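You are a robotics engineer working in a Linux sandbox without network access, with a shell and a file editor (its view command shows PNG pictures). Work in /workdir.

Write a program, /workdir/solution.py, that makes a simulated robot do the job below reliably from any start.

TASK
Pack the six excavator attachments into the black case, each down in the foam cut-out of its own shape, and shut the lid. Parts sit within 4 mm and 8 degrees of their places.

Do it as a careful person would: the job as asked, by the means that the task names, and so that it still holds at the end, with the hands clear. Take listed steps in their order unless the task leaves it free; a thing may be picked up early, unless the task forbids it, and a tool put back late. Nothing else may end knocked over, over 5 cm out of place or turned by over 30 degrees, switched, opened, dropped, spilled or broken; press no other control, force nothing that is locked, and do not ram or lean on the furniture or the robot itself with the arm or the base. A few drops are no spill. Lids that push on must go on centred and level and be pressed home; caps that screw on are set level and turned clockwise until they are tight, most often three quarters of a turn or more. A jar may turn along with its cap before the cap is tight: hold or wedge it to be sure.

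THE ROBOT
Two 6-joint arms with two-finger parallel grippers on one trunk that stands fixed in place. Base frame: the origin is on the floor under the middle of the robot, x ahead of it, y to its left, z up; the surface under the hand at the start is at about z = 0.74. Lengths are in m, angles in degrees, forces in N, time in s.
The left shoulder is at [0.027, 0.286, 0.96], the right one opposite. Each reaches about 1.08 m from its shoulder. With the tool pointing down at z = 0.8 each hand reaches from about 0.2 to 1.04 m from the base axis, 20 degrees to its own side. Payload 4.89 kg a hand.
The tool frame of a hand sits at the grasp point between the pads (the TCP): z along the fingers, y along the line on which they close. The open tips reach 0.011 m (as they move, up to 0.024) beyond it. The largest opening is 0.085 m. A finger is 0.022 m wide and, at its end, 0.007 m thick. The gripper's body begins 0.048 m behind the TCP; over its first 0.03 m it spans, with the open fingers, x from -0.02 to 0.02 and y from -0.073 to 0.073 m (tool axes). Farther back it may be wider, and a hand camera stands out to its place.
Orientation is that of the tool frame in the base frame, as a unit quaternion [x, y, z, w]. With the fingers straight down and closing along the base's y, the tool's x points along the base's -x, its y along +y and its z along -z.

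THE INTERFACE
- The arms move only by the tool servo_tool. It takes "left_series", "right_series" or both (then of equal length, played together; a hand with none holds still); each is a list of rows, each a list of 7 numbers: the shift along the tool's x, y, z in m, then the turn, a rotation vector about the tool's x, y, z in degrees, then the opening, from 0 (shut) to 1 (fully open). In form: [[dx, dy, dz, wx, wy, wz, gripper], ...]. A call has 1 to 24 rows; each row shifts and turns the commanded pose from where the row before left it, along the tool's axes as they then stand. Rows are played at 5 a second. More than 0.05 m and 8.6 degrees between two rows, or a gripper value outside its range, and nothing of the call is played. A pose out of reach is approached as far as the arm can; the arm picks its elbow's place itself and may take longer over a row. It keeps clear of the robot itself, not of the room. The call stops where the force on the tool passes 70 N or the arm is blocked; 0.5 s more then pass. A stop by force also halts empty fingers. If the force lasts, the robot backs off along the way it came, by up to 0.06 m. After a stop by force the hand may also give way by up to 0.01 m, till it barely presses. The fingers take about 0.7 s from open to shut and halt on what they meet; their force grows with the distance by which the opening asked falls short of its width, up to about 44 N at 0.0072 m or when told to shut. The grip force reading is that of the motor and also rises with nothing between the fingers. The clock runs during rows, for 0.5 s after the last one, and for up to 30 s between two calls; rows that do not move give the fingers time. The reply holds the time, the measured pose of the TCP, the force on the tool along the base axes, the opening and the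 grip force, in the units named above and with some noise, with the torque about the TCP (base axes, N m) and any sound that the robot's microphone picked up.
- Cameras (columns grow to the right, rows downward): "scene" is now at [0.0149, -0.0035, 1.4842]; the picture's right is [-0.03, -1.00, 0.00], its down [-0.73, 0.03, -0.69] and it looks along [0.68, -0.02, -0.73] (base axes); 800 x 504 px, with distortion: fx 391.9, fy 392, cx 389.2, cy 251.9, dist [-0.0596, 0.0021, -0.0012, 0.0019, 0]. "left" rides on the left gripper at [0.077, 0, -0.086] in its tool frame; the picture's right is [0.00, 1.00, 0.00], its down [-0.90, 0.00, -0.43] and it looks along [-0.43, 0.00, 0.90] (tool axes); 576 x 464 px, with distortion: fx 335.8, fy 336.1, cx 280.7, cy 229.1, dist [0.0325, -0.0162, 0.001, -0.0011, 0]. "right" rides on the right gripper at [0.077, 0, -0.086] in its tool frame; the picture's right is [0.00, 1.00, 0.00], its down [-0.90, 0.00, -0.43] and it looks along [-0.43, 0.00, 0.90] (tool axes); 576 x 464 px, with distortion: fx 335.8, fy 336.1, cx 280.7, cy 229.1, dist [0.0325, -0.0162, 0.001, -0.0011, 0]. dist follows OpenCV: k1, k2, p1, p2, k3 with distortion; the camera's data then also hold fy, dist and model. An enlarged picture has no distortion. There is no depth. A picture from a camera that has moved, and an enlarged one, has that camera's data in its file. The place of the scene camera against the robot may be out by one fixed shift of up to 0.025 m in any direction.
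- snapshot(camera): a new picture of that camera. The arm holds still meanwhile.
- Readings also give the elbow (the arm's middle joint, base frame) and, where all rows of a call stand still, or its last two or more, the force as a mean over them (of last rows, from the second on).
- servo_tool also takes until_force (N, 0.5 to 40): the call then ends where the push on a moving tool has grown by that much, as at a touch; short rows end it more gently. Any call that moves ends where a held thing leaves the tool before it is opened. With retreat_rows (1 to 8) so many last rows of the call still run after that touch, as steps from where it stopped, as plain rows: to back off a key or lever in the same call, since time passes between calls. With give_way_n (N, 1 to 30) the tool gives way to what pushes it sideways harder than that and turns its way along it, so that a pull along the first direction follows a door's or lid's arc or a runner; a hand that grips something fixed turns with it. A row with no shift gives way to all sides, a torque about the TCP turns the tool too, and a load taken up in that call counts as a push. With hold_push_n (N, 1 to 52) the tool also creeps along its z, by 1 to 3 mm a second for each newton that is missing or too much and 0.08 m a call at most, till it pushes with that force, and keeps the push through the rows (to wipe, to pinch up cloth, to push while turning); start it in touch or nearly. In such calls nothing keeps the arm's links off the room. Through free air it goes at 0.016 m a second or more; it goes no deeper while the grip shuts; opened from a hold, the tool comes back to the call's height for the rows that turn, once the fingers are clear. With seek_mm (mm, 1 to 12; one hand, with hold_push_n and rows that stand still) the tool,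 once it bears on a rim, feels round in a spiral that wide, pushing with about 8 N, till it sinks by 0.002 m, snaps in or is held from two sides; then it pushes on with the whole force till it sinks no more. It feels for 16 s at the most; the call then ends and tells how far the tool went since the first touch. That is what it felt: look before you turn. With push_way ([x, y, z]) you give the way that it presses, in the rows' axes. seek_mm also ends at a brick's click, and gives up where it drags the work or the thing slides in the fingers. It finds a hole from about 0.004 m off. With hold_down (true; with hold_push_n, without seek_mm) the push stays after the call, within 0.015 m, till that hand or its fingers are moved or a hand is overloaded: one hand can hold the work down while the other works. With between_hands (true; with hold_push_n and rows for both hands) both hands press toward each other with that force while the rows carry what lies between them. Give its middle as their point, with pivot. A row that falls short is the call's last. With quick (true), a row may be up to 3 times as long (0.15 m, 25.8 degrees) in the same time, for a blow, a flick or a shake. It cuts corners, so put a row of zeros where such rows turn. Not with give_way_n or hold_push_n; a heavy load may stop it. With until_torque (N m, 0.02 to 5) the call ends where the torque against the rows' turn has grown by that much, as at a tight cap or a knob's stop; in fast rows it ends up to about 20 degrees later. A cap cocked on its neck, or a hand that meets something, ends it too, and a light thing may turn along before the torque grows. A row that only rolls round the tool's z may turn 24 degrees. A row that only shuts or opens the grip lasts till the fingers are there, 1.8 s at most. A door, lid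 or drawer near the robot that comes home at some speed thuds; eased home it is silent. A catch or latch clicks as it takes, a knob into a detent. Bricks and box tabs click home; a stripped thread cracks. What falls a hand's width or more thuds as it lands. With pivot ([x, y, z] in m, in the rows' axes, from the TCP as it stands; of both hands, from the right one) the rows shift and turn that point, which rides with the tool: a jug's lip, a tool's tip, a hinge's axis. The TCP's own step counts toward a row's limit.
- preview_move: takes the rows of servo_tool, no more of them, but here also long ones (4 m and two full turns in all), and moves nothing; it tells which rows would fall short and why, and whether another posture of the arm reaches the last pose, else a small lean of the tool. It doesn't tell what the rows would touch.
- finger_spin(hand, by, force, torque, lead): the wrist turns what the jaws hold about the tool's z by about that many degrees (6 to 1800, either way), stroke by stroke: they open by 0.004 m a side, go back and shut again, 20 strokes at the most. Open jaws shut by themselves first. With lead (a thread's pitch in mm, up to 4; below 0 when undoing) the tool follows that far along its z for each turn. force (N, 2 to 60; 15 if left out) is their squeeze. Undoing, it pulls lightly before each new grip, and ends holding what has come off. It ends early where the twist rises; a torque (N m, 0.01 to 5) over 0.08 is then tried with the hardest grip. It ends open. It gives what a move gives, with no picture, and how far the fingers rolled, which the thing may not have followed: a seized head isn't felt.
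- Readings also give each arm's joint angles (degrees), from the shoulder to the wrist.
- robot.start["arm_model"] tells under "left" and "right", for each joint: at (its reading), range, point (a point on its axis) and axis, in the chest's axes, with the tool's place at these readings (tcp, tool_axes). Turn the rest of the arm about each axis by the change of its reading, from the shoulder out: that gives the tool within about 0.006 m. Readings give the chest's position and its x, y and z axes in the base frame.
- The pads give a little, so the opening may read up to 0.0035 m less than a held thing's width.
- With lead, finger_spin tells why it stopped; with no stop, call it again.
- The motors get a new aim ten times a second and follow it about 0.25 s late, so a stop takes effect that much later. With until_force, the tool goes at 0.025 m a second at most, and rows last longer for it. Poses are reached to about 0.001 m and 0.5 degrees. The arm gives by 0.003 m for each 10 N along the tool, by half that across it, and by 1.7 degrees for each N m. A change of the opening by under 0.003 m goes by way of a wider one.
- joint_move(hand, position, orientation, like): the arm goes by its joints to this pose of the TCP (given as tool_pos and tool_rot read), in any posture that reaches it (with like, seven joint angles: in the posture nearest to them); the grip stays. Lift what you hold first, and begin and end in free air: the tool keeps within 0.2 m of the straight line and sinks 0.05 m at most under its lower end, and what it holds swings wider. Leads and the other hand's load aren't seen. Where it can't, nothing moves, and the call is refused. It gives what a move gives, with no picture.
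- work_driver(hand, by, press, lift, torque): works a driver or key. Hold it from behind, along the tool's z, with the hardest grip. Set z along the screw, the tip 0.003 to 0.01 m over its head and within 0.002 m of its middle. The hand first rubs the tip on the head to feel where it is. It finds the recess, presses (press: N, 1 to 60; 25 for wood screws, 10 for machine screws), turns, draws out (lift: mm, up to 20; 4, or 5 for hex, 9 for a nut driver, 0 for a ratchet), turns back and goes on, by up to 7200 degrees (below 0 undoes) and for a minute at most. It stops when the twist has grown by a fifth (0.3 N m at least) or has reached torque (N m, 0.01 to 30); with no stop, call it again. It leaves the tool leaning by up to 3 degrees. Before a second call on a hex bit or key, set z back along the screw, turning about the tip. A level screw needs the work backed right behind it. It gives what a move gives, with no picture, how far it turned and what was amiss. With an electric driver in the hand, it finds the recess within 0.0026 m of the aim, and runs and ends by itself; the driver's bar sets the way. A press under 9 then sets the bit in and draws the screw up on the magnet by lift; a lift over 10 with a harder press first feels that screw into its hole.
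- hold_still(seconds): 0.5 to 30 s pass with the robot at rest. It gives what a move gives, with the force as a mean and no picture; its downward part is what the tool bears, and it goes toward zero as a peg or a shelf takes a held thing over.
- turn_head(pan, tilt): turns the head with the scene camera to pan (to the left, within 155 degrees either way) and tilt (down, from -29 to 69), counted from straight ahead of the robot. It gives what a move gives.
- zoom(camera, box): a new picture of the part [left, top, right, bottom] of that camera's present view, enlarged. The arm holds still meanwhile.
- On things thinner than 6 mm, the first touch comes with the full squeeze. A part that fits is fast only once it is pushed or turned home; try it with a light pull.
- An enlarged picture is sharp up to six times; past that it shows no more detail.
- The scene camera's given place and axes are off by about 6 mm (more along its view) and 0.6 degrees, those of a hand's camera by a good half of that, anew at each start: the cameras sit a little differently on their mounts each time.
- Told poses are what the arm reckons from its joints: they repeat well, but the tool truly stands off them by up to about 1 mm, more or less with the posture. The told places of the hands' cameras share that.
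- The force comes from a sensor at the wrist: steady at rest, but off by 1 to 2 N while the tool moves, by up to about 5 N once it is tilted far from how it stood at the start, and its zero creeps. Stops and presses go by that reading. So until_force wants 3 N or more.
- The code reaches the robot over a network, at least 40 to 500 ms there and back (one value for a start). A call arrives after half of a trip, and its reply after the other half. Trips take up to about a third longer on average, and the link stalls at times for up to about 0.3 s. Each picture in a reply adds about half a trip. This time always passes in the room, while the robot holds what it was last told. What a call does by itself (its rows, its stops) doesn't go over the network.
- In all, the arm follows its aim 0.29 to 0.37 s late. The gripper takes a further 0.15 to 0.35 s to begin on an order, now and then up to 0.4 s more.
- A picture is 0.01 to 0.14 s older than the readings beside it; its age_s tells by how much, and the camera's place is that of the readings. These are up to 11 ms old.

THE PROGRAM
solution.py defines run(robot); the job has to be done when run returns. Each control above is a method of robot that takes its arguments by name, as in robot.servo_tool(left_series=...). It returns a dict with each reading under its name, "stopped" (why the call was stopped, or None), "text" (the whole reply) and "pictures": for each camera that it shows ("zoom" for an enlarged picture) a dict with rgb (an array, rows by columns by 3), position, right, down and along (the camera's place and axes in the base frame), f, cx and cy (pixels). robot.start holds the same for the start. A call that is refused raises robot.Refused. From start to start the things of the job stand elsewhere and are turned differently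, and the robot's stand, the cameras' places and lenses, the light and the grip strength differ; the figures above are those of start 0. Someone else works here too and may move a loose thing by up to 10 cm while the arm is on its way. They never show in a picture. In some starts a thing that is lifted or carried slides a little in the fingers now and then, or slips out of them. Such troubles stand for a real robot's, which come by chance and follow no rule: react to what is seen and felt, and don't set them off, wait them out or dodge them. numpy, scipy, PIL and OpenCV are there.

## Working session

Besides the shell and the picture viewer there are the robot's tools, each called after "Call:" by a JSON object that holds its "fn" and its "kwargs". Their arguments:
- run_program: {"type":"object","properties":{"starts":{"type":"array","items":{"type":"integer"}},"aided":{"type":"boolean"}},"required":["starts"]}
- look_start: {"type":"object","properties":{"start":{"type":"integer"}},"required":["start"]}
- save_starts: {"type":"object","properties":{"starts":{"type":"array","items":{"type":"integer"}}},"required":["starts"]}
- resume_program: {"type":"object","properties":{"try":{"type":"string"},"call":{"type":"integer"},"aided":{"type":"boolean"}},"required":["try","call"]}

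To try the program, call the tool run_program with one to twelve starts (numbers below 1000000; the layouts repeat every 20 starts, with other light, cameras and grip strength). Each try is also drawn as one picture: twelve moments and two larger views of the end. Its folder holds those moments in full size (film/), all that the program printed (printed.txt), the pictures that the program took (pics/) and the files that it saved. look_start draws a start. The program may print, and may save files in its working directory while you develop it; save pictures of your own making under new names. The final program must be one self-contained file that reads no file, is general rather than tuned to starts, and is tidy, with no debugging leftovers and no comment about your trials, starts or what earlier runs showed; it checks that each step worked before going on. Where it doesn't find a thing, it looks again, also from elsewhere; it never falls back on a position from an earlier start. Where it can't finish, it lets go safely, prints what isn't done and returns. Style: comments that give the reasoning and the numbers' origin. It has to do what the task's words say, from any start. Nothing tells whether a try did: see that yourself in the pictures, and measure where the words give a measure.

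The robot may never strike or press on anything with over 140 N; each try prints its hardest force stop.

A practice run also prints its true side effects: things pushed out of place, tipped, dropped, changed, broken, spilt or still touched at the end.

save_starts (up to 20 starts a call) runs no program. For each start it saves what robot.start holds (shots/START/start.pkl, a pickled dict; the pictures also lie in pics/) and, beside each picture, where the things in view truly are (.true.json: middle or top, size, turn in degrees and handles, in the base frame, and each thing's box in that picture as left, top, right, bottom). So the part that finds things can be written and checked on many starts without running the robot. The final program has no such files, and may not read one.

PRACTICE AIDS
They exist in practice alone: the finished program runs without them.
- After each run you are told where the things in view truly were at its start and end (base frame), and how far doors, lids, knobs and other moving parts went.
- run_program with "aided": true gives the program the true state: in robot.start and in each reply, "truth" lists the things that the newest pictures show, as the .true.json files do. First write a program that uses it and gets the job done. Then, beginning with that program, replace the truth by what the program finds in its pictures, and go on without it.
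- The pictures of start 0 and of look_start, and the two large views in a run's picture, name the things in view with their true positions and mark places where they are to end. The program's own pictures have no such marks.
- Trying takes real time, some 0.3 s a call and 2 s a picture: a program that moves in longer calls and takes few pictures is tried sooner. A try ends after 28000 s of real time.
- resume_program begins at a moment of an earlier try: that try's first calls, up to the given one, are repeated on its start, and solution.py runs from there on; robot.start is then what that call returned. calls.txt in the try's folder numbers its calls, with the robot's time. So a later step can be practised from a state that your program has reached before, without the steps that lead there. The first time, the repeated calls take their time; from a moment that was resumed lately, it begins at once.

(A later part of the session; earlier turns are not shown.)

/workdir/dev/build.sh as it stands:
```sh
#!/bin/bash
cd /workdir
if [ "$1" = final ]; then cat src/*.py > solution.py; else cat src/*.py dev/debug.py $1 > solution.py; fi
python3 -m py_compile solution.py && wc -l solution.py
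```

```bash
cd /workdir && cat src/30_arm.py src/40_motion.py
```

```text
# ------------------------------------------------------------------ the arms and their room

FULL_OPENING = 0.085
DOWN = frame(np.diag([-1.0, 1.0, -1.0]))  # the tool pointing down, its camera on the robot's side


def tip_reach(opening):
    """How far the fingertips pass the TCP: the 57 mm links swing them from 24 mm (shut) to 11 mm (open)."""
    return 0.0243 - 0.057 + np.sqrt(0.057 ** 2 - (opening / 2 - 0.006) ** 2)


FINGER_BALLS = 20  # so many of the hand's balls, the first, are the fingers themselves


def hand_balls(opening):
    """Balls (x, y, z, radius) in the tool frame that cover the gripper, read off pictures of its sides."""
    u, t, k = opening / 2 / MM, tip_reach(opening) / MM, opening / FULL_OPENING
    balls = [(x, s * (u + y), t, 0) for s in (1, -1) for x in (-11, 11) for y in (0, 7)]
    balls += [(x, s * (u + 6.5), t - z, 7) for s in (1, -1) for x in (-5, 5) for z in (11, 24, 37)]
    for s in (1, -1):
        outer = np.linspace((u + 22, t - 48), (55 + 9 * k, -62 - 24 * k), 4)
        inner = np.linspace((u + 6, t - 46), (13, -76), 3)
        balls += [(0, s * y, z, 9) for y, z in outer]
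        balls += [(x, s * y, z, 8) for y, z in inner for x in (-11, 11)]
        balls += [(0, s * 22, -85, 21)]
    balls += [(0, 0, -68, 21), (81, 0, -102, 21), (55, 0, -118, 10), (-42, 0, -95, 17), (-42, 0, -110, 17),
              (-41, 0, -177, 7)]
    balls += [(0, 0, z, 39.5) for z in range(-125, -270, -18)]
    return np.array(balls) * MM


def finger_shape(opening):
    """The fingers as the hand's own camera sees them: what they may hide."""
    u, t = opening / 2 / MM, tip_reach(opening) / MM
    prisms = [box(-21, 21, -45, 45, -100, -47)]
    for s in (1, -1):
        prisms += [box(-11.2, 11.2, s * u, s * (u + 13), t - 42, t),
                   Prism("x", -20, 20, [(s * (u - 3), t - 40), (s * (u + 30), t - 38), (s * 75, -90), (s * 5, -75)])]
    return Shape(prisms, 1.0)


class Arm:
    """Closed-form kinematics of one arm in the posture it starts in: elbow up, wrist towards the robot."""

    def __init__(self, model, chest):
        point, axis = np.array(model["point"]) + chest, np.array(model["axis"])

        def across(a, b):
            return np.linalg.norm(np.cross(point[a] - point[b], axis[1]))
        self.shoulder = np.r_[point[0, :2], point[1, 2]]
        self.upper, self.fore = across(3, 1), across(4, 3)
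        self.offset = (point[5] - point[0]) @ axis[1]
        self.wrist = abs((point[6] - point[5]) @ axis[5])
        self.tool = abs((np.array(model["tcp"]) + chest - point[5]) @ axis[6])

    def solve(self, tools):
        """For tool poses: reach to spare (m; below 0 if there is no sound posture), the last joint's
        angle and balls that cover the forearm and the wrist."""
        z = tools[:, :3, 2]
        centre = tools[:, :3, 3] - self.tool * z
        d = centre - self.shoulder
        radius = np.maximum(np.hypot(d[:, 0], d[:, 1]), 0.15)
        heading = np.arctan2(d[:, 1], d[:, 0]) - np.arcsin(self.offset / radius)
        ahead = np.c_[np.cos(heading), np.sin(heading), 0 * heading]
        left = np.c_[-np.sin(heading), np.cos(heading), 0 * heading]
        link = unit(np.cross(z, left))
        wrist2 = centre - self.wrist * link
        wrist1 = wrist2 - self.offset * left
        span = wrist1 - self.shoulder
        length = np.linalg.norm(span, axis=1)
        spare = self.upper + self.fore - length
        cosine = np.clip((self.upper ** 2 + length ** 2 - self.fore ** 2) / (2 * self.upper * length), -1, 1)
        way = unit(span)
        elbow = self.shoulder + self.upper * (way * cosine[:, None] + np.cross(way, left) * np.sqrt(1 - cosine ** 2)[:, None])
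        roll = np.degrees(np.arctan2(-(tools[:, :3, 1] * link).sum(1), -(tools[:, :3, 0] * link).sum(1)))
        # Not sound: the last joint near its stop (175 degrees), the tool near the wrist's axis or folded
        # back on the forearm, or the arm folded up close to the trunk.
        sound = ((np.abs(roll) < 170) & (np.abs((z * left).sum(1)) < 0.8) & (length > 0.25)
                 & ((z * unit(wrist1 - elbow)).sum(1) > -0.6) & ((link * ahead).sum(1) > -0.2))
        outward = -np.sign(self.offset) * left
        # The wrist's housings are 79 mm thick and stand 55 mm past their joints; the forearm is 86 mm thick.
        chains = [(centre, wrist2 - 0.025 * link, 8, 0.041), (wrist2, wrist1 + 0.025 * outward, 9, 0.041),
                  (wrist1, elbow, 16, 0.044)]
        balls = [np.c_[a + (b - a) * t, np.full(len(z), r)] for a, b, n, r in chains for t in np.linspace(0, 1, n)]
        return np.where(sound, spare, -1.0), roll, np.stack(balls, 1)


class Obstacles:
    """Boxes (the bounds of prisms, each in its own frame) and the table's top."""

    def __init__(self, table_z, groups):
        self.table_z = table_z
        self.groups = []
        for pose, prisms in groups:
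            lo, hi = (np.array([bound(p.corners, 0) for p in prisms]) for bound in (np.min, np.max))
            self.groups.append((inv(pose), (lo + hi) / 2, (hi - lo) / 2, lo.min(0), hi.max(0)))

    def room(self, balls, enough=0.03):
        """The gap between each ball and the nearest obstacle; gaps over enough are not told apart."""
        flat_balls = balls.reshape(-1, 4)
        gap = np.minimum(flat_balls[:, 2] - flat_balls[:, 3] - self.table_z, enough)
        for to_local, middle, half, lo, hi in self.groups:
            p = carry(to_local, flat_balls[:, :3])
            near = np.flatnonzero(np.maximum(lo - p, p - hi).max(1) < flat_balls[:, 3] + enough)
            d = np.abs(p[near, None] - middle) - half
            distance = np.linalg.norm(np.maximum(d, 0), axis=2) + np.minimum(d.max(2), 0)
            gap[near] = np.minimum(gap[near], distance.min(1) - flat_balls[near, 3])
        return gap.reshape(balls.shape[:-1])


def placed(tools, balls):
    centres = np.einsum("nij,kj->nki", tools[:, :3, :3], balls[:, :3]) + tools[:, None, :3, 3]
    return np.concatenate([centres, np.broadcast_to(balls[:, 3:], centres.shape[:2] + (1,))], 2)


def grip_frame(grip, flip, lean):
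    """The tool's pose in the part's frame. It may lean about the line on which the fingers close; the
    tips are then raised by as much as their lower corner dips."""
    z = grip.z + 11 * abs(np.sin(np.radians(lean)))
    return (flat(grip.x * MM, grip.y * MM, z * MM, grip.direction - 90 + flip) @ DOWN @ turn("y", lean)
            @ shift(z=-tip_reach(grip.width * MM)))


# ------------------------------------------------------------------ moving

class Setback(Exception):
    """A step did not work out. It can be tried again from what the cameras then show."""


def to_chart(tool, near_yaw):
    """A tool pose as place, yaw (the one nearest near_yaw) and lean. On straight lines in these six
    numbers a thing that is held level stays level."""
    turned = Rotation.from_matrix((tool @ DOWN)[:3, :3])
    yaw = near_yaw + wrap(2 * np.degrees(np.arctan2(*turned.as_quat()[2:])) - near_yaw)
    return np.r_[tool[:3, 3], yaw, np.degrees((Rotation.from_euler("z", -yaw, degrees=True) * turned).as_rotvec()[:2])]


def from_chart(q):
    zero = np.zeros(len(q))
    turned = (Rotation.from_rotvec(np.radians(np.c_[zero, zero, q[:, 3]]))
              * Rotation.from_rotvec(np.radians(np.c_[q[:, 4:], zero])))
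    tools = np.tile(np.eye(4), (len(q), 1, 1))
    tools[:, :3, :3], tools[:, :3, 3] = turned.as_matrix(), q[:, :3]
    return tools @ DOWN


def chart_line(a, b, step, degrees):
    count = max(np.linalg.norm((b - a)[:3]) / step, (abs(b[3] - a[3]) + np.linalg.norm((b - a)[4:])) / degrees)
    return np.linspace(a, b, 2 + int(count))


class Space:
    """The room that one hand has, with its fingers at some opening and perhaps a load: (pose in the tool, shape)."""

    def __init__(self, arm, obstacles, opening, load=None):
        self.arm, self.obstacles, self.balls = arm, obstacles, hand_balls(opening)
        if load is not None:
            points = carry(load[0], load[1].points[::12])
            self.balls = np.r_[self.balls, np.c_[points, np.zeros(len(points))]]

    def room(self, tools, finger_bonus=0.0):
        """The least gap at each tool pose, or -1 where the arm cannot take it."""
        tools = np.reshape(tools, (-1, 4, 4))
        spare, _, links = self.arm.solve(tools)
        gaps = self.obstacles.room(np.concatenate([placed(tools, self.balls), links], 1), 0.06)
        gaps[:, :FINGER_BALLS] += finger_bonus
        return np.where(spare > 3 * MM, gaps.min(1), -1.0)

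    def chart(self, tool):
        """The last joint does not turn full circle, so the yaw is counted the way that it turns."""
        return to_chart(tool, self.arm.solve(tool[None])[1][0])

    def route(self, start, goal, margin):
        """Corners, in the chart, of a short and low way that keeps margin off everything; None if there is none.
        Near ends that have less room it keeps as much as they have."""
        ends = np.array([self.chart(start), self.chart(goal)])
        end_room = np.maximum(self.room([start, goal]), 0) - 1.5 * MM

        def clear(q):
            away = np.linalg.norm(q[:, None, :3] - ends[:, :3], axis=2)
            return self.room(from_chart(q)) >= np.minimum(margin, (end_room + 0.12 * away).min(1))
        nodes = list(ends)
        for tool, q in zip((start, goal), ends):
            nodes += [q + (0, 0, up, 0, 0, 0) for up in (0.015, 0.03, 0.05, 0.08, 0.15, 0.25, 0.32)]
            nodes += [np.r_[q[:3] - back * tool[:3, 2], q[3:]] for back in (0.04, 0.1, 0.2, 0.3)]
            low = max(ends[:, 2].min(), self.obstacles.table_z + 0.06)
            heights = (low, low + 0.03, self.obstacles.table_z + 0.34)
            nodes += [np.r_[x, y, z, q[3:]] for x in np.arange(0.4, 1.01, 0.1) for y in np.arange(-0.45, 0.46, 0.1)
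                      for z in heights]
        nodes = np.array(nodes)
        nodes = nodes[np.r_[True, True, clear(nodes[2:])]]
        d = np.abs(nodes[:, None] - nodes)
        # Height costs extra, since what slips out falls that far; each corner costs as much as 4 cm.
        cost = np.linalg.norm(d[..., :3], axis=2) + 0.7 * d[..., 2] + 0.04
        checked = set()
        for _ in range(1500):
            before = dijkstra(cost, indices=0, return_predecessors=True)[1]
            if before[1] < 0:
                break
            path = [1]
            while path[0]:
                path.insert(0, before[path[0]])
            for i, j in zip(path, path[1:]):
                if (i, j) not in checked:
                    if not clear(chart_line(nodes[i], nodes[j], 0.012, 5)[1:]).all():
                        cost[i, j] = cost[j, i] = np.inf
                        break
                    checked.add((i, j))
            else:
                return nodes[path]
        return None


class Hand:
    def __init__(self, robot, name):
        self.robot, self.name = robot, name
        self.side = 1 if name == "left" else -1
        self.arm = Arm(robot.start["arm_model"][name], np.array(robot.start["chest position"]))
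        self.read(robot.start)
        self.aim, self.asked = self.pose, min(self.opening, FULL_OPENING)
        self.camera = Camera(name, robot.start["pictures"][name], self.pose)

    def read(self, reply):
        self.pose = frame(Rotation.from_quat(reply[self.name + "_tool_rot"]).as_matrix(), reply[self.name + "_tool_pos"])
        self.opening = reply[self.name + "_opening"]

    def play(self, tools, openings=None, **options):
        """One row for each tool pose, and one more to come to rest. Tells whether it got to the last."""
        openings = [self.asked] * len(tools) if openings is None else list(openings)
        steps = list(zip([*tools, tools[-1]], [*openings, openings[-1]]))
        for first in range(0, len(steps), 24):
            rows = []
            for tool, self.asked in steps[first:first + 24]:
                step = untwist(inv(self.aim) @ tool)
                rows.append([*step[:3].tolist(), *np.degrees(step[3:]).tolist(), min(1.0, self.asked / FULL_OPENING)])
                self.aim = tool
            reply = self.robot.servo_tool(**{self.name + "_series": rows}, **options)
            self.read(reply)
            # Rows count from the last aim, which the arm meets to 1 mm and 0.5 degrees. After a stop
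            # they count from where it stands.
            distance, angle = apart(self.pose, self.aim)
            if reply["stopped"] or distance > 1.3 * MM or angle > 0.7:
                self.aim = self.pose
            if reply["stopped"] or distance > 6 * MM or angle > 3:
                return False
        return True

    def move(self, tool, step=0.04, **options):
        """A short, straight move."""
        start = to_chart(self.aim, 0)
        return self.play(from_chart(chart_line(start, to_chart(tool, start[3]), step, 8)[1:]), **options)

    def travel(self, goal, space, margin=0.02, step=0.04):
        corners = space.route(self.aim, goal, margin)
        if corners is None:
            raise Setback(f"the {self.name} hand has no free way")
        for a, b in zip(corners, corners[1:]):
            if not self.play(from_chart(chart_line(a, b, step, 8)[1:])):
                raise Setback(f"the {self.name} hand was stopped on its way")

    def fingers(self, opening):
        """Opens or shuts, and gives the fingers time: they start late by up to 0.75 s."""
        self.play([self.aim] * 3, [opening] * 3)

    def look(self, points=None):
        picture = self.robot.zoom(camera=self.name, box=self.camera.box(self.pose, points))["pictures"]["zoom"]
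        return View(picture, self.camera, [(self.pose, finger_shape(self.opening))])

    def boxes(self):
        """The hand, wrist and forearm as obstacles for the other hand."""
        links = self.arm.solve(self.pose[None])[2][0]
        groups = [placed(self.pose[None], hand_balls(self.opening))[0]] + np.array_split(links, 8)
        bounds = [np.c_[(g[:, :3] - g[:, 3:]).min(0), (g[:, :3] + g[:, 3:]).max(0)] / MM for g in groups]
        return [box(*b.ravel()) for b in bounds]
```

```bash
cd /workdir && cat src/50_job.py
```

```text
# ------------------------------------------------------------------ the job

HIGH = 0.41  # over the table: the hands are then 13 cm above the open lid
STAND_OFF = 0.075  # from a grip back to where the hand looks at the part; the tips are over the tallest part
REACH_IN, LET_GO = 14 * MM, 6 * MM  # how much wider than a part the fingers go round it and leave it
FINGER_BONUS = 6 * MM  # the fingers are placed to 1 mm and may come that much nearer than the rest of the hand
LEAST_ROOM = 7 * MM
LEANS = (0, 5, -5, 10, -10, 15, -15, 20, -20, 25, -25, 30, -30)
# Places from which a hand looks over its half of the table: x, y to its own side, height, lean to the middle.
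LOOKOUTS = [(0.66, 0.34, HIGH, 0), (0.66, 0.17, HIGH, 10), (0.8, 0.33, 0.34, 12), (0.48, 0.2, HIGH, 0),
            (0.55, 0.48, HIGH, 0)]

# A way to move a part: the tool's poses at both ends, and the part's pose in the tool.
Move = namedtuple("Move", "cost hand grip pick place held")


def lid_sweep(case, start, edge, lean, first_lean, swivel):
    """Tool poses and openings that take the lid down with an edge (0: front, 1 or -1: a side) loose between
    the fingers. One finger pushes it until its own weight takes over, at about 70 degrees; then it rests on
    the other's pad. The tool ends leaning outwards by lean, so that this pad is a ramp which lets the edge
    down as it draws away. first_lean and swivel tip the tool at the start, to bring it within reach."""
    rests = np.array([(0, 0), (7.5, 0), (LIP[2] - LID_FRONT, LIP[4])]) * MM  # wall and lip: inwards, upwards
    if edge == 0:  # the lip lets the fingertip stay outside the case to the very end
        origin, last, last_depth = shift(y=LID_FRONT * MM), 0.0, -1 * MM
    else:  # the fingertip has to leave the gap when that is 10 mm
        origin, last, last_depth = flat(edge * RIM_OUTSIDE[0] * MM, -0.17, 0, edge * 90), 3.5, 5 * MM
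        rests = rests[:2]
    tools, openings = [], []
    for angle in np.r_[np.arange(start, last + 12, -2.5), np.linspace(last + 10, last, 11)]:
        slope = np.radians(np.interp(angle, (last, 55, LID_OPEN), (90 - lean, 0, -first_lean)))
        along, across = np.array([np.cos(slope), -np.sin(slope)]), np.array([np.sin(slope), np.cos(slope)])
        top = np.array([0, LID_THICK * MM])
        under = (rests @ across).min() - np.interp(angle, (75, 90), (0, 4 * MM))
        opening = min(FULL_OPENING, top @ across - under + 7 * MM)
        depth = max(0, top @ along) + np.interp(angle, (last, last + 20), (last_depth, 14 * MM))
        tips = frame(np.c_[(-1, 0, 0), (0, *across), (0, *along)], (0, *(along * depth + across * (under + opening / 2))))
        aside = turn("z", swivel * np.sin(np.radians(min(angle, 90))) ** 2)
        tools.append(lid_frame(case, angle) @ origin @ aside @ tips @ shift(z=-tip_reach(opening)))
        openings.append(opening)
    outwards = -(case @ origin)[:3, 1]
    tools += [shift(*outwards * away) @ tools[-1] for away in np.arange(1, 13) * 1.5 * MM]
    return np.array(tools), np.array(openings + openings[-1:] * 12)


class Job:
    def __init__(self, robot):
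        self.robot = robot
        self.hands = [Hand(robot, name) for name in HANDS]
        self.head = Camera("scene", robot.start["pictures"]["scene"])
        self.table_z, self.case, self.lid = TABLE_Z, None, LID_OPEN
        self.where = {}  # each part's pose, as last seen
        self.packed = set()
        self.spots = []  # where parts have lain: known to be on the table

    # -------------------------------------------------------------- what stands where

    def things(self, but=None):
        """(pose, shape) of the lid and of the parts."""
        return [(lid_frame(self.case, self.lid), LID)] + [
            (self.where[p.name], p.shape) for p in PARTS if p.name in self.where and p is not but]

    def obstacles(self, hand, but=None, lid=True):
        """What hand has to keep off. With None for hand, the other arm is left out: it will make way."""
        other = [(np.eye(4), h.boxes()) for h in self.hands if hand not in (h, None)]
        if self.case is None:  # then anything up to the lid's height may be anywhere
            return Obstacles(self.table_z + 0.27, other)
        return Obstacles(self.table_z, other + [(self.case, BASE_BOXES)]
                         + [(lid_frame(self.case, self.lid), LID_BOXES)] * lid
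                         + [(pose, shape.prisms) for pose, shape in self.things(but)[1:]])

    def space(self, hand, but=None, load=None):
        return Space(hand.arm, self.obstacles(hand, but), hand.opening, load)

    def foam(self):
        return Foam(name for name in CUT_OUTS if name not in self.packed)

    def rest(self, hand):
        """Takes a hand up and out to its own side."""
        pose = flat(0.42, 0.56 * hand.side, self.table_z + HIGH, -45 * hand.side) @ DOWN
        if apart(hand.pose, pose)[0] > 0.01:
            hand.travel(pose, self.space(hand), 0.03, 0.048)

    def make_way(self, hand):
        for other in self.hands:
            if other is not hand:
                self.rest(other)

    # -------------------------------------------------------------- looking

    def head_view(self, middle=WORK_MIDDLE, half=WORK_HALF - 0.06):
        corners = [(*(middle + half * np.array(s)), self.table_z + z)
                   for s in itertools.product((1, -1), repeat=2) for z in (0, 0.05)]
        picture = self.robot.zoom(camera="scene", box=self.head.box(np.eye(4), corners))["pictures"]["zoom"]
        return View(picture, self.head)

    def views(self):
        """Pictures of the table from one place after another, for as long as they are asked for."""
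        yield self.head_view()
        for x, y, height, lean in LOOKOUTS:
            for hand in self.hands:
                pose = flat(x, y * hand.side, self.table_z + height, -90 * hand.side) @ DOWN @ turn("y", -lean)
                if y < 0.3 or self.case is not None:
                    self.make_way(hand)
                space = self.space(hand)
                if space.room(pose)[0] > 0.025:
                    hand.travel(pose, space, 0.03, 0.048)
                    yield hand.look()

    def case_in(self, view, near=None):
        result = find_case(view, self.foam(), self.table_z, near)
        return result.pose if result.support > 0.55 and result.seen > 200 else None

    def case_lookouts(self, hand):
        """Tool poses from which the hand's camera sees the foam, each with the share of it in sight."""
        foam, space, found = self.foam(), self.space(hand), []
        for yaw, lean, distance in itertools.product(range(-150, 151, 30), (0, 15, -15), (0.29, 0.36)):
            tool = turn("z", yaw) @ DOWN @ turn("y", lean)
            camera = tool @ hand.camera.mount
            # The foam goes a little above the picture's middle, clear of the fingers.
            tool[:3, 3] = carry(self.case, (0, 0, FOAM * MM)) - carry(camera, (0, -0.12 * distance, distance))
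            if space.room(tool)[0] > 0.045:
                eye = (tool @ hand.camera.mount)[:3, 3]
                points = visible_edges(eye, foam, self.case, [self.things()[0], (tool, finger_shape(hand.opening))])[0]
                pixels = hand.camera.pixels(tool, carry(self.case, points))
                shown = ((pixels > 0) & (pixels < hand.camera.size)).all(1).sum()
                found.append((shown / len(foam.edges(carry(inv(self.case), eye))[0]) - 0.3 * distance, yaw, tool))
        return found

    def case_view(self, hand):
        return hand.look(carry(self.case, BASE.corners * (1.15, 1.2, 1)))

    def survey(self):
        """Finds the case, measures it and the cameras' places, and notes the parts that were in sight."""
        for hand in self.hands:
            hand.move(shift(z=max(0.0, self.table_z + HIGH - hand.pose[2, 3])) @ hand.aim)
        views, cases = [], []
        for view in self.views():
            views.append(view)
            cases.append(self.case_in(view))
            if len(views) >= 3 and any(case is not None for case in cases):
                break
        else:
            raise Setback("the open case was not found")
        rough = [case for case in cases if case is not None][-1]
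        self.case = flat(*rough[:2, 3], self.table_z, yaw_of(rough))
        sightings = []
        for hand in self.hands:
            self.make_way(hand)
            best = {yaw: (share, yaw, tool) for share, yaw, tool in sorted(self.case_lookouts(hand), key=lambda c: c[0])}

            def merit(three):  # all of the foam in sight, and the hand turned as many ways as can be
                return min(c[0] for c in three) - abs(np.mean([np.exp(1j * np.radians(c[1])) for c in three]))
            chosen = max(itertools.combinations(best.values(), min(3, len(best))), key=merit) if best else ()
            for _, _, tool in sorted(chosen, key=lambda c: c[1] * hand.side):
                hand.travel(tool, self.space(hand), 0.04, 0.048)
                view = self.case_view(hand)
                case = self.case_in(view, self.case)
                if case is not None:
                    sightings.append((view, fit(view, self.foam(), case, spread(5, 2), 2 * MM, self.things()).pose))
        if len(sightings) < 3:
            raise Setback("the case could not be measured")
        self.case = calibrate(sightings, self.table_z)
        self.table_z = self.case[2, 3]
        if cases[0] is not None:
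            self.head.fix = inv(views[0].told) @ self.case @ inv(cases[0]) @ views[0].pose
        for part in PARTS:
            finds = [find for find in (self.sight(view, part) for view in views) if find]
            if finds:
                self.where[part.name] = max(finds, key=lambda f: f.likeness + f.support).pose

    def sight(self, view, part, middle=WORK_MIDDLE, half=WORK_HALF):
        """The part as this picture shows it, or None."""
        lid = self.things()[:1]
        blockers = lid + [(self.case, BASE)] * (part.colour == "grey")
        finds = []
        for place in blobs(view, part, self.table_z + 0.025, blockers, middle, half)[:4]:
            in_case = (np.abs(carry(inv(self.case), (*place, 0))[:2]) < np.array(RIM_OUTSIDE) * MM).all()
            finds.append(find_part(view, part, place, self.table_z + in_case * FOAM * MM, blockers))
        finds = [f for f in finds if f and f.likeness > 0.65 and f.support > 0.5]
        return max(finds, key=lambda f: f.likeness + f.support, default=None)

    def search(self):
        """Looks from place after place until it is known where every part is."""
        for view in self.views():
            for part in PARTS:
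                find = part.name not in self.where and self.sight(view, part)
                if find:
                    self.where[part.name] = find.pose
            if len(self.where) == len(PARTS):
                return

    # -------------------------------------------------------------- one part

    def choose(self, part, goals):
        """The best way to take the part from where it is to one of the goals, or None."""
        pose, moves = self.where[part.name], []
        for hand, grip in itertools.product(self.hands, part.grips):
            obstacles = self.obstacles(None, part)
            ways = list(itertools.product((0, 180), LEANS))
            grips = np.array([grip_frame(grip, *way) for way in ways])

            def best_end(poses, opening, away):
                space = Space(hand.arm, obstacles, grip.width * MM + opening)
                tools = np.array([p @ turn("z", t) @ grips for p in poses for t in part.turns])
                room = np.minimum(space.room(tools, FINGER_BONUS), space.room(away(tools), FINGER_BONUS))
                room = room.reshape(tools.shape[:2])
                roll = np.abs(hand.arm.solve(tools.reshape(-1, 4, 4))[1]).reshape(room.shape)
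                cost = np.where(room < LEAST_ROOM, np.inf, np.maximum(0, 14 - room / MM) + roll / 100)
                best = cost.argmin(0), np.arange(len(ways))
                return tools[best], cost[best]
            picks, pick_costs = best_end([pose], REACH_IN, lambda T: T @ shift(z=-STAND_OFF))
            places, place_costs = best_end(goals, LET_GO, lambda T: shift(z=0.05) @ T)
            for (_, lean), G, pick, place, cost in zip(ways, grips, picks, places, pick_costs + place_costs):
                distance, angle = apart(pick @ shift(z=-STAND_OFF), hand.pose)
                # Upright grips from the hand's own side are preferred, and one that it already stands over.
                cost += grip.penalty + abs(lean) / 8 - 5 * hand.side * pick[1, 3] - 2 * (distance < 0.03 and angle < 12)
                moves.append(Move(cost, hand, grip, pick, place, inv(G)))
        best = min(moves, key=lambda move: move.cost)
        return best if np.isfinite(best.cost) else None

    def take(self, part, goals):
        """Grips the part. It may have been moved meanwhile, so it is found anew from just above."""
        seen_from = None
        for _ in range(6):
            move = self.choose(part, goals)
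            if move is None:
                return None
            hand, above = move.hand, move.pick @ shift(z=-STAND_OFF)
            distance, angle = apart(hand.pose, above)
            ready = seen_from is hand and distance < 0.03 and angle < 15
            self.make_way(hand)
            if abs(hand.asked - move.grip.width * MM - REACH_IN) > 1 * MM:
                hand.fingers(move.grip.width * MM + REACH_IN)
            hand.travel(above, self.space(hand))
            if ready:
                break
            view, seen_from = hand.look(), hand
            near = self.where.pop(part.name)[:2, 3]
            for other in PARTS:
                find = other.name not in self.packed and self.sight(view, other, near, 0.2)
                if find and (other is part or find.likeness > 0.75):
                    self.where[other.name] = find.pose
            if part.name not in self.where:
                raise Setback(f"the {part.name} is not where it was")
        else:
            raise Setback(f"the {part.name} keeps changing its place")
        pose = self.where[part.name]
        if hand.move(move.pick, until_force=6):
            result = fit(hand.look(), part.shape, pose, spread((3, 3, 0.7), (0.5, 0.5, 3)), 3 * MM, self.things(part))
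            if result.support > 0.5 and apart(result.pose, pose)[0] < 4 * MM:
                hand.fingers(0.0)
                # The pads give by up to 3.5 mm.
                if -5 * MM < hand.opening - move.grip.width * MM < 2.5 * MM:
                    self.spots.append(pose[:2, 3])
                    return move
                hand.fingers(move.grip.width * MM + REACH_IN)
        hand.move(above)
        raise Setback(f"the {part.name} could not be gripped")

    def hold_in(self, view, hand, part, held):
        """The part's pose in the tool. It can slide between the pads and swing about the line through them."""
        pads = hand.pose @ shift(z=tip_reach(hand.opening) - 6 * MM)

        def trial(change):
            guess = pads @ change @ inv(pads) @ hand.pose @ held
            return fit(view, part.shape, guess, spread((3, 0.7, 2), (0.7, 4, 1.5)), 3 * MM, self.things(part), pads)
        best = trial(np.eye(4))
        if best.support < 0.6:
            changes = [shift(x * MM, 0, z * MM) @ turn("y", swing)
                       for x, z, swing in itertools.product((-6, 0, 6), (0, 5), (-16, -8, 0, 8, 16))]
            best = max(map(trial, changes), key=lambda f: f.support)
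        if best.support < 0.45:
            raise Setback(f"the {part.name} does not sit in the fingers as it was taken")
        return inv(hand.pose) @ best.pose

    def bring(self, part, move, held, goal):
        """Carries the part to just over the goal, no higher than the things around it ask for."""
        hand = move.hand
        space = self.space(hand, part, (held, part.shape))
        tools = np.array([shift(z=lift) @ goal @ inv(held) for lift in np.arange(0.026, 0.08, 0.004)])
        room = space.room(tools)
        hand.travel(tools[np.argmax(np.minimum(room, 0.014))], space, 0.014, 0.03)

    def insert(self, part, move):
        """Lowers the held part into its cut-out. Part and foam are measured in one picture, so that
        the errors of the arm and of the camera's place drop out."""
        hand, held = move.hand, move.held
        seat = inv(self.case) @ move.place @ held
        hand.move(shift(z=0.02) @ hand.aim, 0.01)
        self.bring(part, move, held, self.case @ seat)
        over = (FOAM - FLOOR + 5) * MM
        for attempt in range(8):
            view = hand.look()
            held = self.hold_in(view, hand, part, held)
            blockers = self.things(part) + [(hand.pose @ held, part.shape)]
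            result = fit(view, self.foam(), self.case, spread((1, 1, 0.5), (0.1, 0.1, 0.3)), 3 * MM, blockers)
            if result.support < 0.45:
                raise Setback("the case is not where it was")
            goal = result.pose @ seat
            tool = goal @ inv(held)
            distance, angle = apart(hand.pose, shift(z=over) @ tool)
            hand.move(shift(z=over) @ tool, 0.01)
            if distance > 4 * MM or angle > 3:
                continue
            # Rows of 1.5 mm keep the push small: the arm stops 0.3 s late.
            hand.move(shift(z=-1.5 * MM) @ tool, 1.5 * MM, until_force=5)
            if (hand.pose @ held)[2, 3] - goal[2, 3] < 3 * MM:
                self.where[part.name] = goal
                return
            hand.move(shift(z=over) @ tool, 0.01)
        raise Setback(f"the {part.name} does not go into its cut-out")

    def release(self, hand, part):
        hand.fingers(hand.opening + 2 * MM + LET_GO)
        hand.move(shift(z=0.04) @ hand.aim, 0.015)

    def seated(self, view, part):
        """Whether the picture shows the part down in its cut-out, well within the 4 mm and 8 degrees asked for."""
        pose = self.where[part.name]
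        result = fit(view, part.shape, pose, spread(1.5, (2, 2, 3)), 3 * MM, self.things(part) + [(self.case, BASE)])
        distance, angle = apart(result.pose, pose)
        return result.support > 0.5 and distance < 3 * MM and angle < 5

    def pack(self, part):
        move = self.take(part, [self.case @ part.seat])
        if move is None:
            raise Setback(f"no hand has room to take the {part.name} to its place")
        try:
            self.insert(part, move)
        except Setback:
            self.where.pop(part.name)
            raise
        finally:
            self.release(move.hand, part)
        if not self.seated(move.hand.look(), part):
            self.where.pop(part.name)
            raise Setback(f"the {part.name} is not down in its cut-out")
        self.packed.add(part.name)

    def pack_all(self):
        tries = dict.fromkeys(CUT_OUTS, 0)
        while len(self.packed) < len(PARTS) and sum(tries.values()) < 12:
            part = min((p for p in PARTS if p.name not in self.packed), key=lambda p: tries[p.name])
            tries[part.name] += 1
            try:
                if len(self.where) < len(PARTS):
                    self.search()
                if part.name in self.where:
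                    self.pack(part)
            except Setback as setback:
                print("Setback:", setback)

    # -------------------------------------------------------------- the lid

    def lid_sweeps(self):
        """The sweeps that an arm can make, the plainest first."""
        kinds = [(0, lean, first, swivel) for lean in (35, 31, 42) for first in (0, 20, 35) for swivel in (0, 25, -25)]
        kinds += [(edge, lean, first, -edge * swivel) for lean in (45, 38, 55) for first in (0, -15, 15)
                  for swivel in (55, 40) for edge in (1, -1)]
        obstacles = self.obstacles(None, lid=False)
        for kind in kinds:
            sweep, openings = lid_sweep(self.case, self.lid, *kind)
            found = []
            for hand, flip in itertools.product(self.hands, (0, 180)):
                tools = sweep @ turn("z", flip)
                path = np.r_[[tools[0] @ shift(z=-0.045)], tools]
                spare, roll, _ = hand.arm.solve(path)
                if spare.min() > 0.01 and Space(hand.arm, obstacles, openings[-1]).room(path, 12 * MM).min() > 9 * MM:
                    found.append((np.abs(roll).max() / 900 - spare.min(), hand, tools))
            if found:
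                yield (*min(found, key=lambda f: f[0])[1:], openings)

    def shut_lid(self):
        hand, tools, openings = next(self.lid_sweeps())
        self.make_way(hand)
        hand.fingers(openings[0])
        hand.travel(tools[0] @ shift(z=-0.045), self.space(hand))
        if not (hand.move(tools[0], until_force=6) and hand.play(tools[1:], openings[1:], until_force=20)):
            print("the lid sweep was stopped")
        hand.move(hand.aim @ shift(z=-0.05))
        self.lid = 0.0
        self.rest(hand)
        self.lid, support = lid_angle(self.head_view(self.case[:2, 3], 0.22), self.case, np.arange(0, 105, 3))
        print("lid", self.lid, support)


def run(robot):
    job = Job(robot)
    job.survey()
    job.pack_all()
    if len(job.packed) == len(PARTS):
        job.shut_lid()
```

```bash
cd /workdir && cat dev/debug.py dev/layouts.py dev/t4.py dev/t6.py dev/mont.py; ls dev runs
```

```text
# ================================================================== development harness
import pickle as _pk, time as _tm, traceback as _tb
_NAMES={'breaker':'breaker attachment','bucket':'trench bucket','ripper':'ripper attachment','compactor':'plate compactor','magnet':'lifting magnet','coupler':'quick coupler'}
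_LOG=[]; _TXT=[]; _TRUTH={}; _T=[0.0]; _VIEWS=[]; _N=[0]
def _say(*a): _TXT.append(f"[{_N[0]:3d} {_T[0]:6.1f}] "+' '.join(str(x) for x in a))
def _p(T): return f"({T[0,3]*1000:.1f} {T[1,3]*1000:.1f} {T[2,3]*1000:.1f} yaw {yaw_of(T):.1f} tilt {min(tilt_of(T),180-tilt_of(T)):.1f})"
def _d(T): v=untwist(T); return '['+' '.join(f"{a:.1f}" for a in np.r_[v[:3]*1000,np.degrees(v[3:])])+']'
class _Robot:
    def __init__(s,r): s.r=r; s.start=r.start; s.Refused=r.Refused
    def __getattr__(s,n):
        f=getattr(s.r,n)
        def g(**k):
            r=f(**k); _N[0]+=1; _T[0]=r.get('t',_T[0])
            for t in r.get('truth') or []:
                if isinstance(t,dict): _TRUTH[t['name']]=t
            if n=='servo_tool':
                h='left' if 'left_series' in k else 'right'
                extra={a:b for a,b in r.items() if 'sound' in a or 'heard' in a}
                _say('   servo',h,len(k[h+'_series']),'uf',k.get('until_force'),'pos',r[h+'_tool_pos'],'F',r[h+'_ft_force'],'op',r[h+'_opening'],r[h+'_grip_force'],r['stopped'] or '',extra or '')
                _LOG.append(('servo',_N[0],k,r['text']))
            return r
        return g
_vi=View.__init__
def _view_init(self,picture,camera,own=()):
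    _vi(self,picture,camera,own); self.id=len(_VIEWS); self.fits=[]
    _VIEWS.append(dict(call=_N[0],pic={k:v for k,v in picture.items() if k!='rgb'},png=cv2.imencode('.png',picture['rgb'])[1],cam=camera.name,fix=camera.fix,
        tool=own[0][0] if own else None,opening=_JOB[0].hands[HANDS.index(camera.name)].opening if own else None,truth=dict(_TRUTH),fits=self.fits,
        case=_JOB[0].case,where=dict(_JOB[0].where),packed=set(_JOB[0].packed)))
    _say('view',self.id,camera.name)
View.__init__=_view_init
_fit=fit
def fit(view,shape,guess,*a,**k):
    r=_fit(view,shape,guess,*a,**k)
    name=next((p.name for p in PARTS if p.shape is shape),'lid' if shape is LID else 'foam')
    view.fits.append((name,guess,r.pose,r.support,r.seen))
    import sys; who=sys._getframe(1).f_code.co_name
    if who not in('<listcomp>','<genexpr>','find_part'): _say('  fit',who,name,f"sup {r.support:.2f} n {r.seen}",_p(r.pose),'moved',_d(inv(guess)@r.pose))
    return r
def _truth(name):
    t=_TRUTH.get(_NAMES.get(name,name)); return t and (t['centre'],t.get('yaw'),t.get('tilt'),t.get('now'))
def _wrap(cls,name,after):
    f=getattr(cls,name)
    def g(self,*a,**k):
        r=f(self,*a,**k); after(self,r,*a); return r
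    setattr(cls,name,g)
_wrap(Job,'survey',lambda s,r:_say('SURVEY case',_p(s.case),_truth('attachment case'),[_d(c.fix) for c in(s.hands[0].camera,s.hands[1].camera,s.head)],{k:_p(v) for k,v in s.where.items()}))
_wrap(Job,'sight',lambda s,r,v,p,*a:r and _say('  sight',v.id,p.name,_p(r.pose),f"{r.likeness:.2f}/{r.support:.2f}",_truth(p.name)))
_wrap(Job,'choose',lambda s,r,p,*a:_say('CHOOSE',p.name,r and (r.hand.name,p.grips.index(r.grip) if r.grip in p.grips else r.grip,round(r.cost,1),_p(r.pick),_p(r.place))))
_wrap(Job,'hold_in',lambda s,r,v,h,p,held:_say('  hold change',_d(r@inv(held))))
_wrap(Job,'insert',lambda s,r,p,m:_say('INSERTED',p.name,'tool z',round(m.hand.pose[2,3]*1000,1),'nominal',round(m.place[2,3]*1000,1)))
_wrap(Job,'seated',lambda s,r,v,p:_say('SEATED',p.name,r,_truth(p.name),'goal',_p(s.case@p.seat)))
_JOB=[None]; _ji=Job.__init__
def _job_init(self,robot): _JOB[0]=self; _ji(self,robot)
Job.__init__=_job_init
_print=print
def print(*a): _say('PRINT',*a); _print(f"[{_N[0]}]",*a)
_run=run
def run(robot):
    t=_tm.time()
    try: _run(_Robot(robot))
    except Exception: _say(_tb.format_exc()); _print(_tb.format_exc()[-900:])
    open('trace.txt','w').write('\n'.join(_TXT)); _pk.dump(dict(views=_VIEWS,log=_LOG),open('views.pkl','wb'))
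    _print('real',round(_tm.time()-t),'cpu',round(_tm.process_time()))
import json,pickle
NAMES={'breaker':'breaker attachment','bucket':'trench bucket','ripper':'ripper attachment','compactor':'plate compactor','magnet':'lifting magnet','coupler':'quick coupler'}
def layout(i):
    d={}
    for c in ['scene','left','right']:
        for t in json.load(open(f'shots/{i}/pics/000_{c}.true.json'))['things']: d[t['name']]=t
    f=lambda t:flat(*t['centre'][:2],.74,t['yaw'])
    return f(d['attachment case']),{k:f(d[v]) for k,v in NAMES.items()},pickle.load(open(f'shots/{i}/start.pkl','rb'))
import glob,time
for f in sorted(glob.glob('src/*.py'))+['dev/layouts.py']: exec(open(f).read())
class R: pass
for i in range(20):
    case,P,s=layout(i); r=R(); r.start=s; j=Job(r); j.case=case; j.where=dict(P)
    for h in j.hands: h.pose=h.aim=flat(0.42,0.56*h.side,.74+HIGH,-45*h.side)@DOWN
    out=[]; t0=time.time()
    for part in PARTS:
        m=j.choose(part,[case@part.seat])
        if m is None: out.append(part.name[:4]+':NONE'); continue
        h=m.hand; h.opening=m.grip.width*MM+REACH_IN
        a=j.space(h).route(h.aim,m.pick@shift(z=-STAND_OFF),0.02)
        h.opening=m.grip.width*MM; sp=j.space(h,part,(m.held,part.shape))
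        tools=np.array([shift(z=l)@m.place for l in np.arange(0.026,0.08,0.004)]); g=tools[np.argmax(np.minimum(sp.room(tools),0.014))]
        b=sp.route(shift(z=.02)@m.pick,g,0.014)
        j.where[part.name]=m.place@m.held; j.packed.add(part.name); h.opening+=LET_GO
        c=j.space(h).route(shift(z=.04)@m.place,h.aim,0.03)
        out.append(f"{part.name[:4]}:{h.name[0]}{part.grips.index(m.grip)} l{180-tilt_of(m.pick):.0f} c{m.cost:.0f} "+'/'.join('X' if q is None else str(len(q)) for q in(a,b,c))+(f" z{(b[:,2].max()-m.pick[2,3])*1000:.0f}" if b is not None else ''))
    sw=list(itertools.islice(j.lid_sweeps(),1)); rt=sw and j.space(sw[0][0]).route(sw[0][0].aim,sw[0][1][0]@shift(z=-.045),.02)
    print(i,' | '.join(out),'lid',len(sw),sw and (sw[0][0].name,len(sw[0][1]),round(180-tilt_of(sw[0][1][0])),None if rt is None else len(rt)),round(time.time()-t0,1),flush=True)
import glob,time
for f in sorted(glob.glob('src/*.py'))+['dev/layouts.py']: exec(open(f).read())
class R: pass
def setup(i):
    case,P,s=layout(i); r=R(); r.start=s; j=Job(r); j.case=case; j.where=dict(P)
    for h in j.hands: h.pose=h.aim=flat(0.42,0.56*h.side,.74+HIGH,-45*h.side)@DOWN
    return j
def why(j,h,part,T,op):
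    ob=j.obstacles(None,part); sp,ro,l=h.arm.solve(T[None]); g=ob.room(placed(T[None],hand_balls(op)),.06)[0]*1000
    return f"sp{sp[0]*1000:.0f} f{g[:20].min():.0f} b{g[20:].min():.0f}#{g[20:].argmin()+20} l{ob.room(l,.06).min()*1000:.0f}".ljust(28)
if __name__=='__main__':
  for i,n in((7,'ripper'),(8,'ripper'),(16,'breaker')):
    j=setup(i); part=next(p for p in PARTS if p.name==n)
    for p in PARTS:
        if p is part: break
        j.where[p.name]=j.case@p.seat
    h=j.hands[n=='ripper']
    for g in part.grips[:2]:
      for flip in(0,180):
        for lean in(-30,-15,0,15,30):
            G=grip_frame(g,flip,lean); a=j.where[n]@G; b=j.case@part.seat@G; w=g.width*MM
            print(i,g.x,flip,lean,why(j,h,part,a,w+REACH_IN),why(j,h,part,a@shift(z=-STAND_OFF),w+REACH_IN),why(j,h,part,b,w+LET_GO),why(j,h,part,shift(z=.05)@b,w+LET_GO))
  j=setup(1)
  for kind in [(e,l,f,-e*s) for e in(1,-1) for l in(45,35) for f in(0,-25) for s in(55,)]:
    T,o=lid_sweep(j.case,100,*kind)
    for h in j.hands:
      sp,ro,l=h.arm.solve(T); sp2=h.arm.solve(T@turn('z',180))[0]; sp=np.maximum(sp,sp2)
      print(kind,h.name,np.round(sp[::6]*1000).astype(int),np.round(ro[::12]))
import cv2,numpy as np
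def mont(ims,cols,path,labels=None,size=None):
    ims=[np.ascontiguousarray(i) for i in ims]
    if size: ims=[cv2.resize(i,size,interpolation=cv2.INTER_AREA) for i in ims]
    H=max(i.shape[0] for i in ims); W=max(i.shape[1] for i in ims)
    rows=(len(ims)+cols-1)//cols
    out=np.zeros((rows*H,cols*W,3),np.uint8)
    for k,i in enumerate(ims):
        r,c=divmod(k,cols); out[r*H:r*H+i.shape[0],c*W:c*W+i.shape[1]]=i
        if labels is not None: cv2.putText(out,str(labels[k]),(c*W+4,r*H+18),0,0.6,(255,0,255),2)
    cv2.imwrite(path,out[:,:,::-1])
dev:
build.sh
c1.py
c2.py
c3.py
c4.py
c5.py
c6.py
case.json
case_a.json
debug.py
e1.py
e2.py
e3.py
e4.py
explib.py
fit.py
geo.py
l1.py
layouts.py
m0.py
m1.py
mont.py
p1.py
p2.py
parts.json
pm.py
shape.py
t1.py
t2.py
t3.py
t4.py
t5.py
t6.py
v1.py
v2.py

runs:
002_start6
003_start6
004_start6
005_start20
005_start21
005_start22
005_start23
005_start24
005_start25
005_start26
005_start27
005_start28
005_start29
```

```bash
cd /workdir && dev/build.sh
```

```text
1371 solution.py
```

Call:
{"fn": "run_program", "kwargs": {"starts": [6], "aided": true}}

```text
start 6: the program ran to its end; ended at 305 s after 146 calls; force stops 0; side effects: none; picture: runs/006_start6/film.png
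truly, at the start (base frame, m): attachment case middle [0.699, -0.108, 0.756], turned -90.0 degrees; breaker attachment middle [0.71, 0.116, 0.756], turned 167.0 degrees; trench bucket middle [0.886, -0.372, 0.757], turned 97.0 degrees; ripper attachment middle [0.639, -0.36, 0.756], turned 109.0 degrees; plate compactor middle [0.689, -0.484, 0.763], turned 136.0 degrees; lifting magnet middle [0.705, 0.21, 0.762], turned 28.0 degrees; quick coupler middle [0.669, 0.346, 0.756], turned 24.0 degrees; attachment case lid middle [0.854, -0.11, 0.874], turned to 100.0 degrees (shut 0.0, open 100.0)
truly, at the end (base frame, m): attachment case middle [0.698, -0.108, 0.756], turned -90.0 degrees; breaker attachment middle [0.751, -0.048, 0.768], turned -90.0 degrees; lifting magnet middle [0.643, -0.148, 0.774], turned -3.0 degrees; quick coupler middle [0.65, -0.223, 0.768], turned 0.0 degrees; relief valve middle [0.62, 0.556, 0.767], turned -90.0 degrees; pressure gauge middle [0.62, 0.602, 0.766], turned -90.0 degrees; blue elbow middle [0.615, 0.514, 0.766], turned -90.0 degrees; red elbow middle [0.615, 0.646, 0.766], turned -90.0 degrees; fitting block middle [0.62, 0.58, 0.751], turned -90.0 degrees
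truly, parts that move: attachment case lid turns from 0 (shut) to 100 (open) degrees: 100 at the start, -0 to 100 on the way, -0 at the end; way bar (green end pushed in: it drives in; red: o slides from -5 (shut) to 5 (open) mm: 5 at the start, 5 to 5 on the way, 5 at the end; electric cross screwdriver shaft turns from 0 (shut) to 360 (open) degrees: 0 at the start, 0 to 0 on the way, 0 at the end
[143] the lid sweep was stopped
[146] lid -0.06826355538580257 0.8307405157905557
real 348 cpu 19
```

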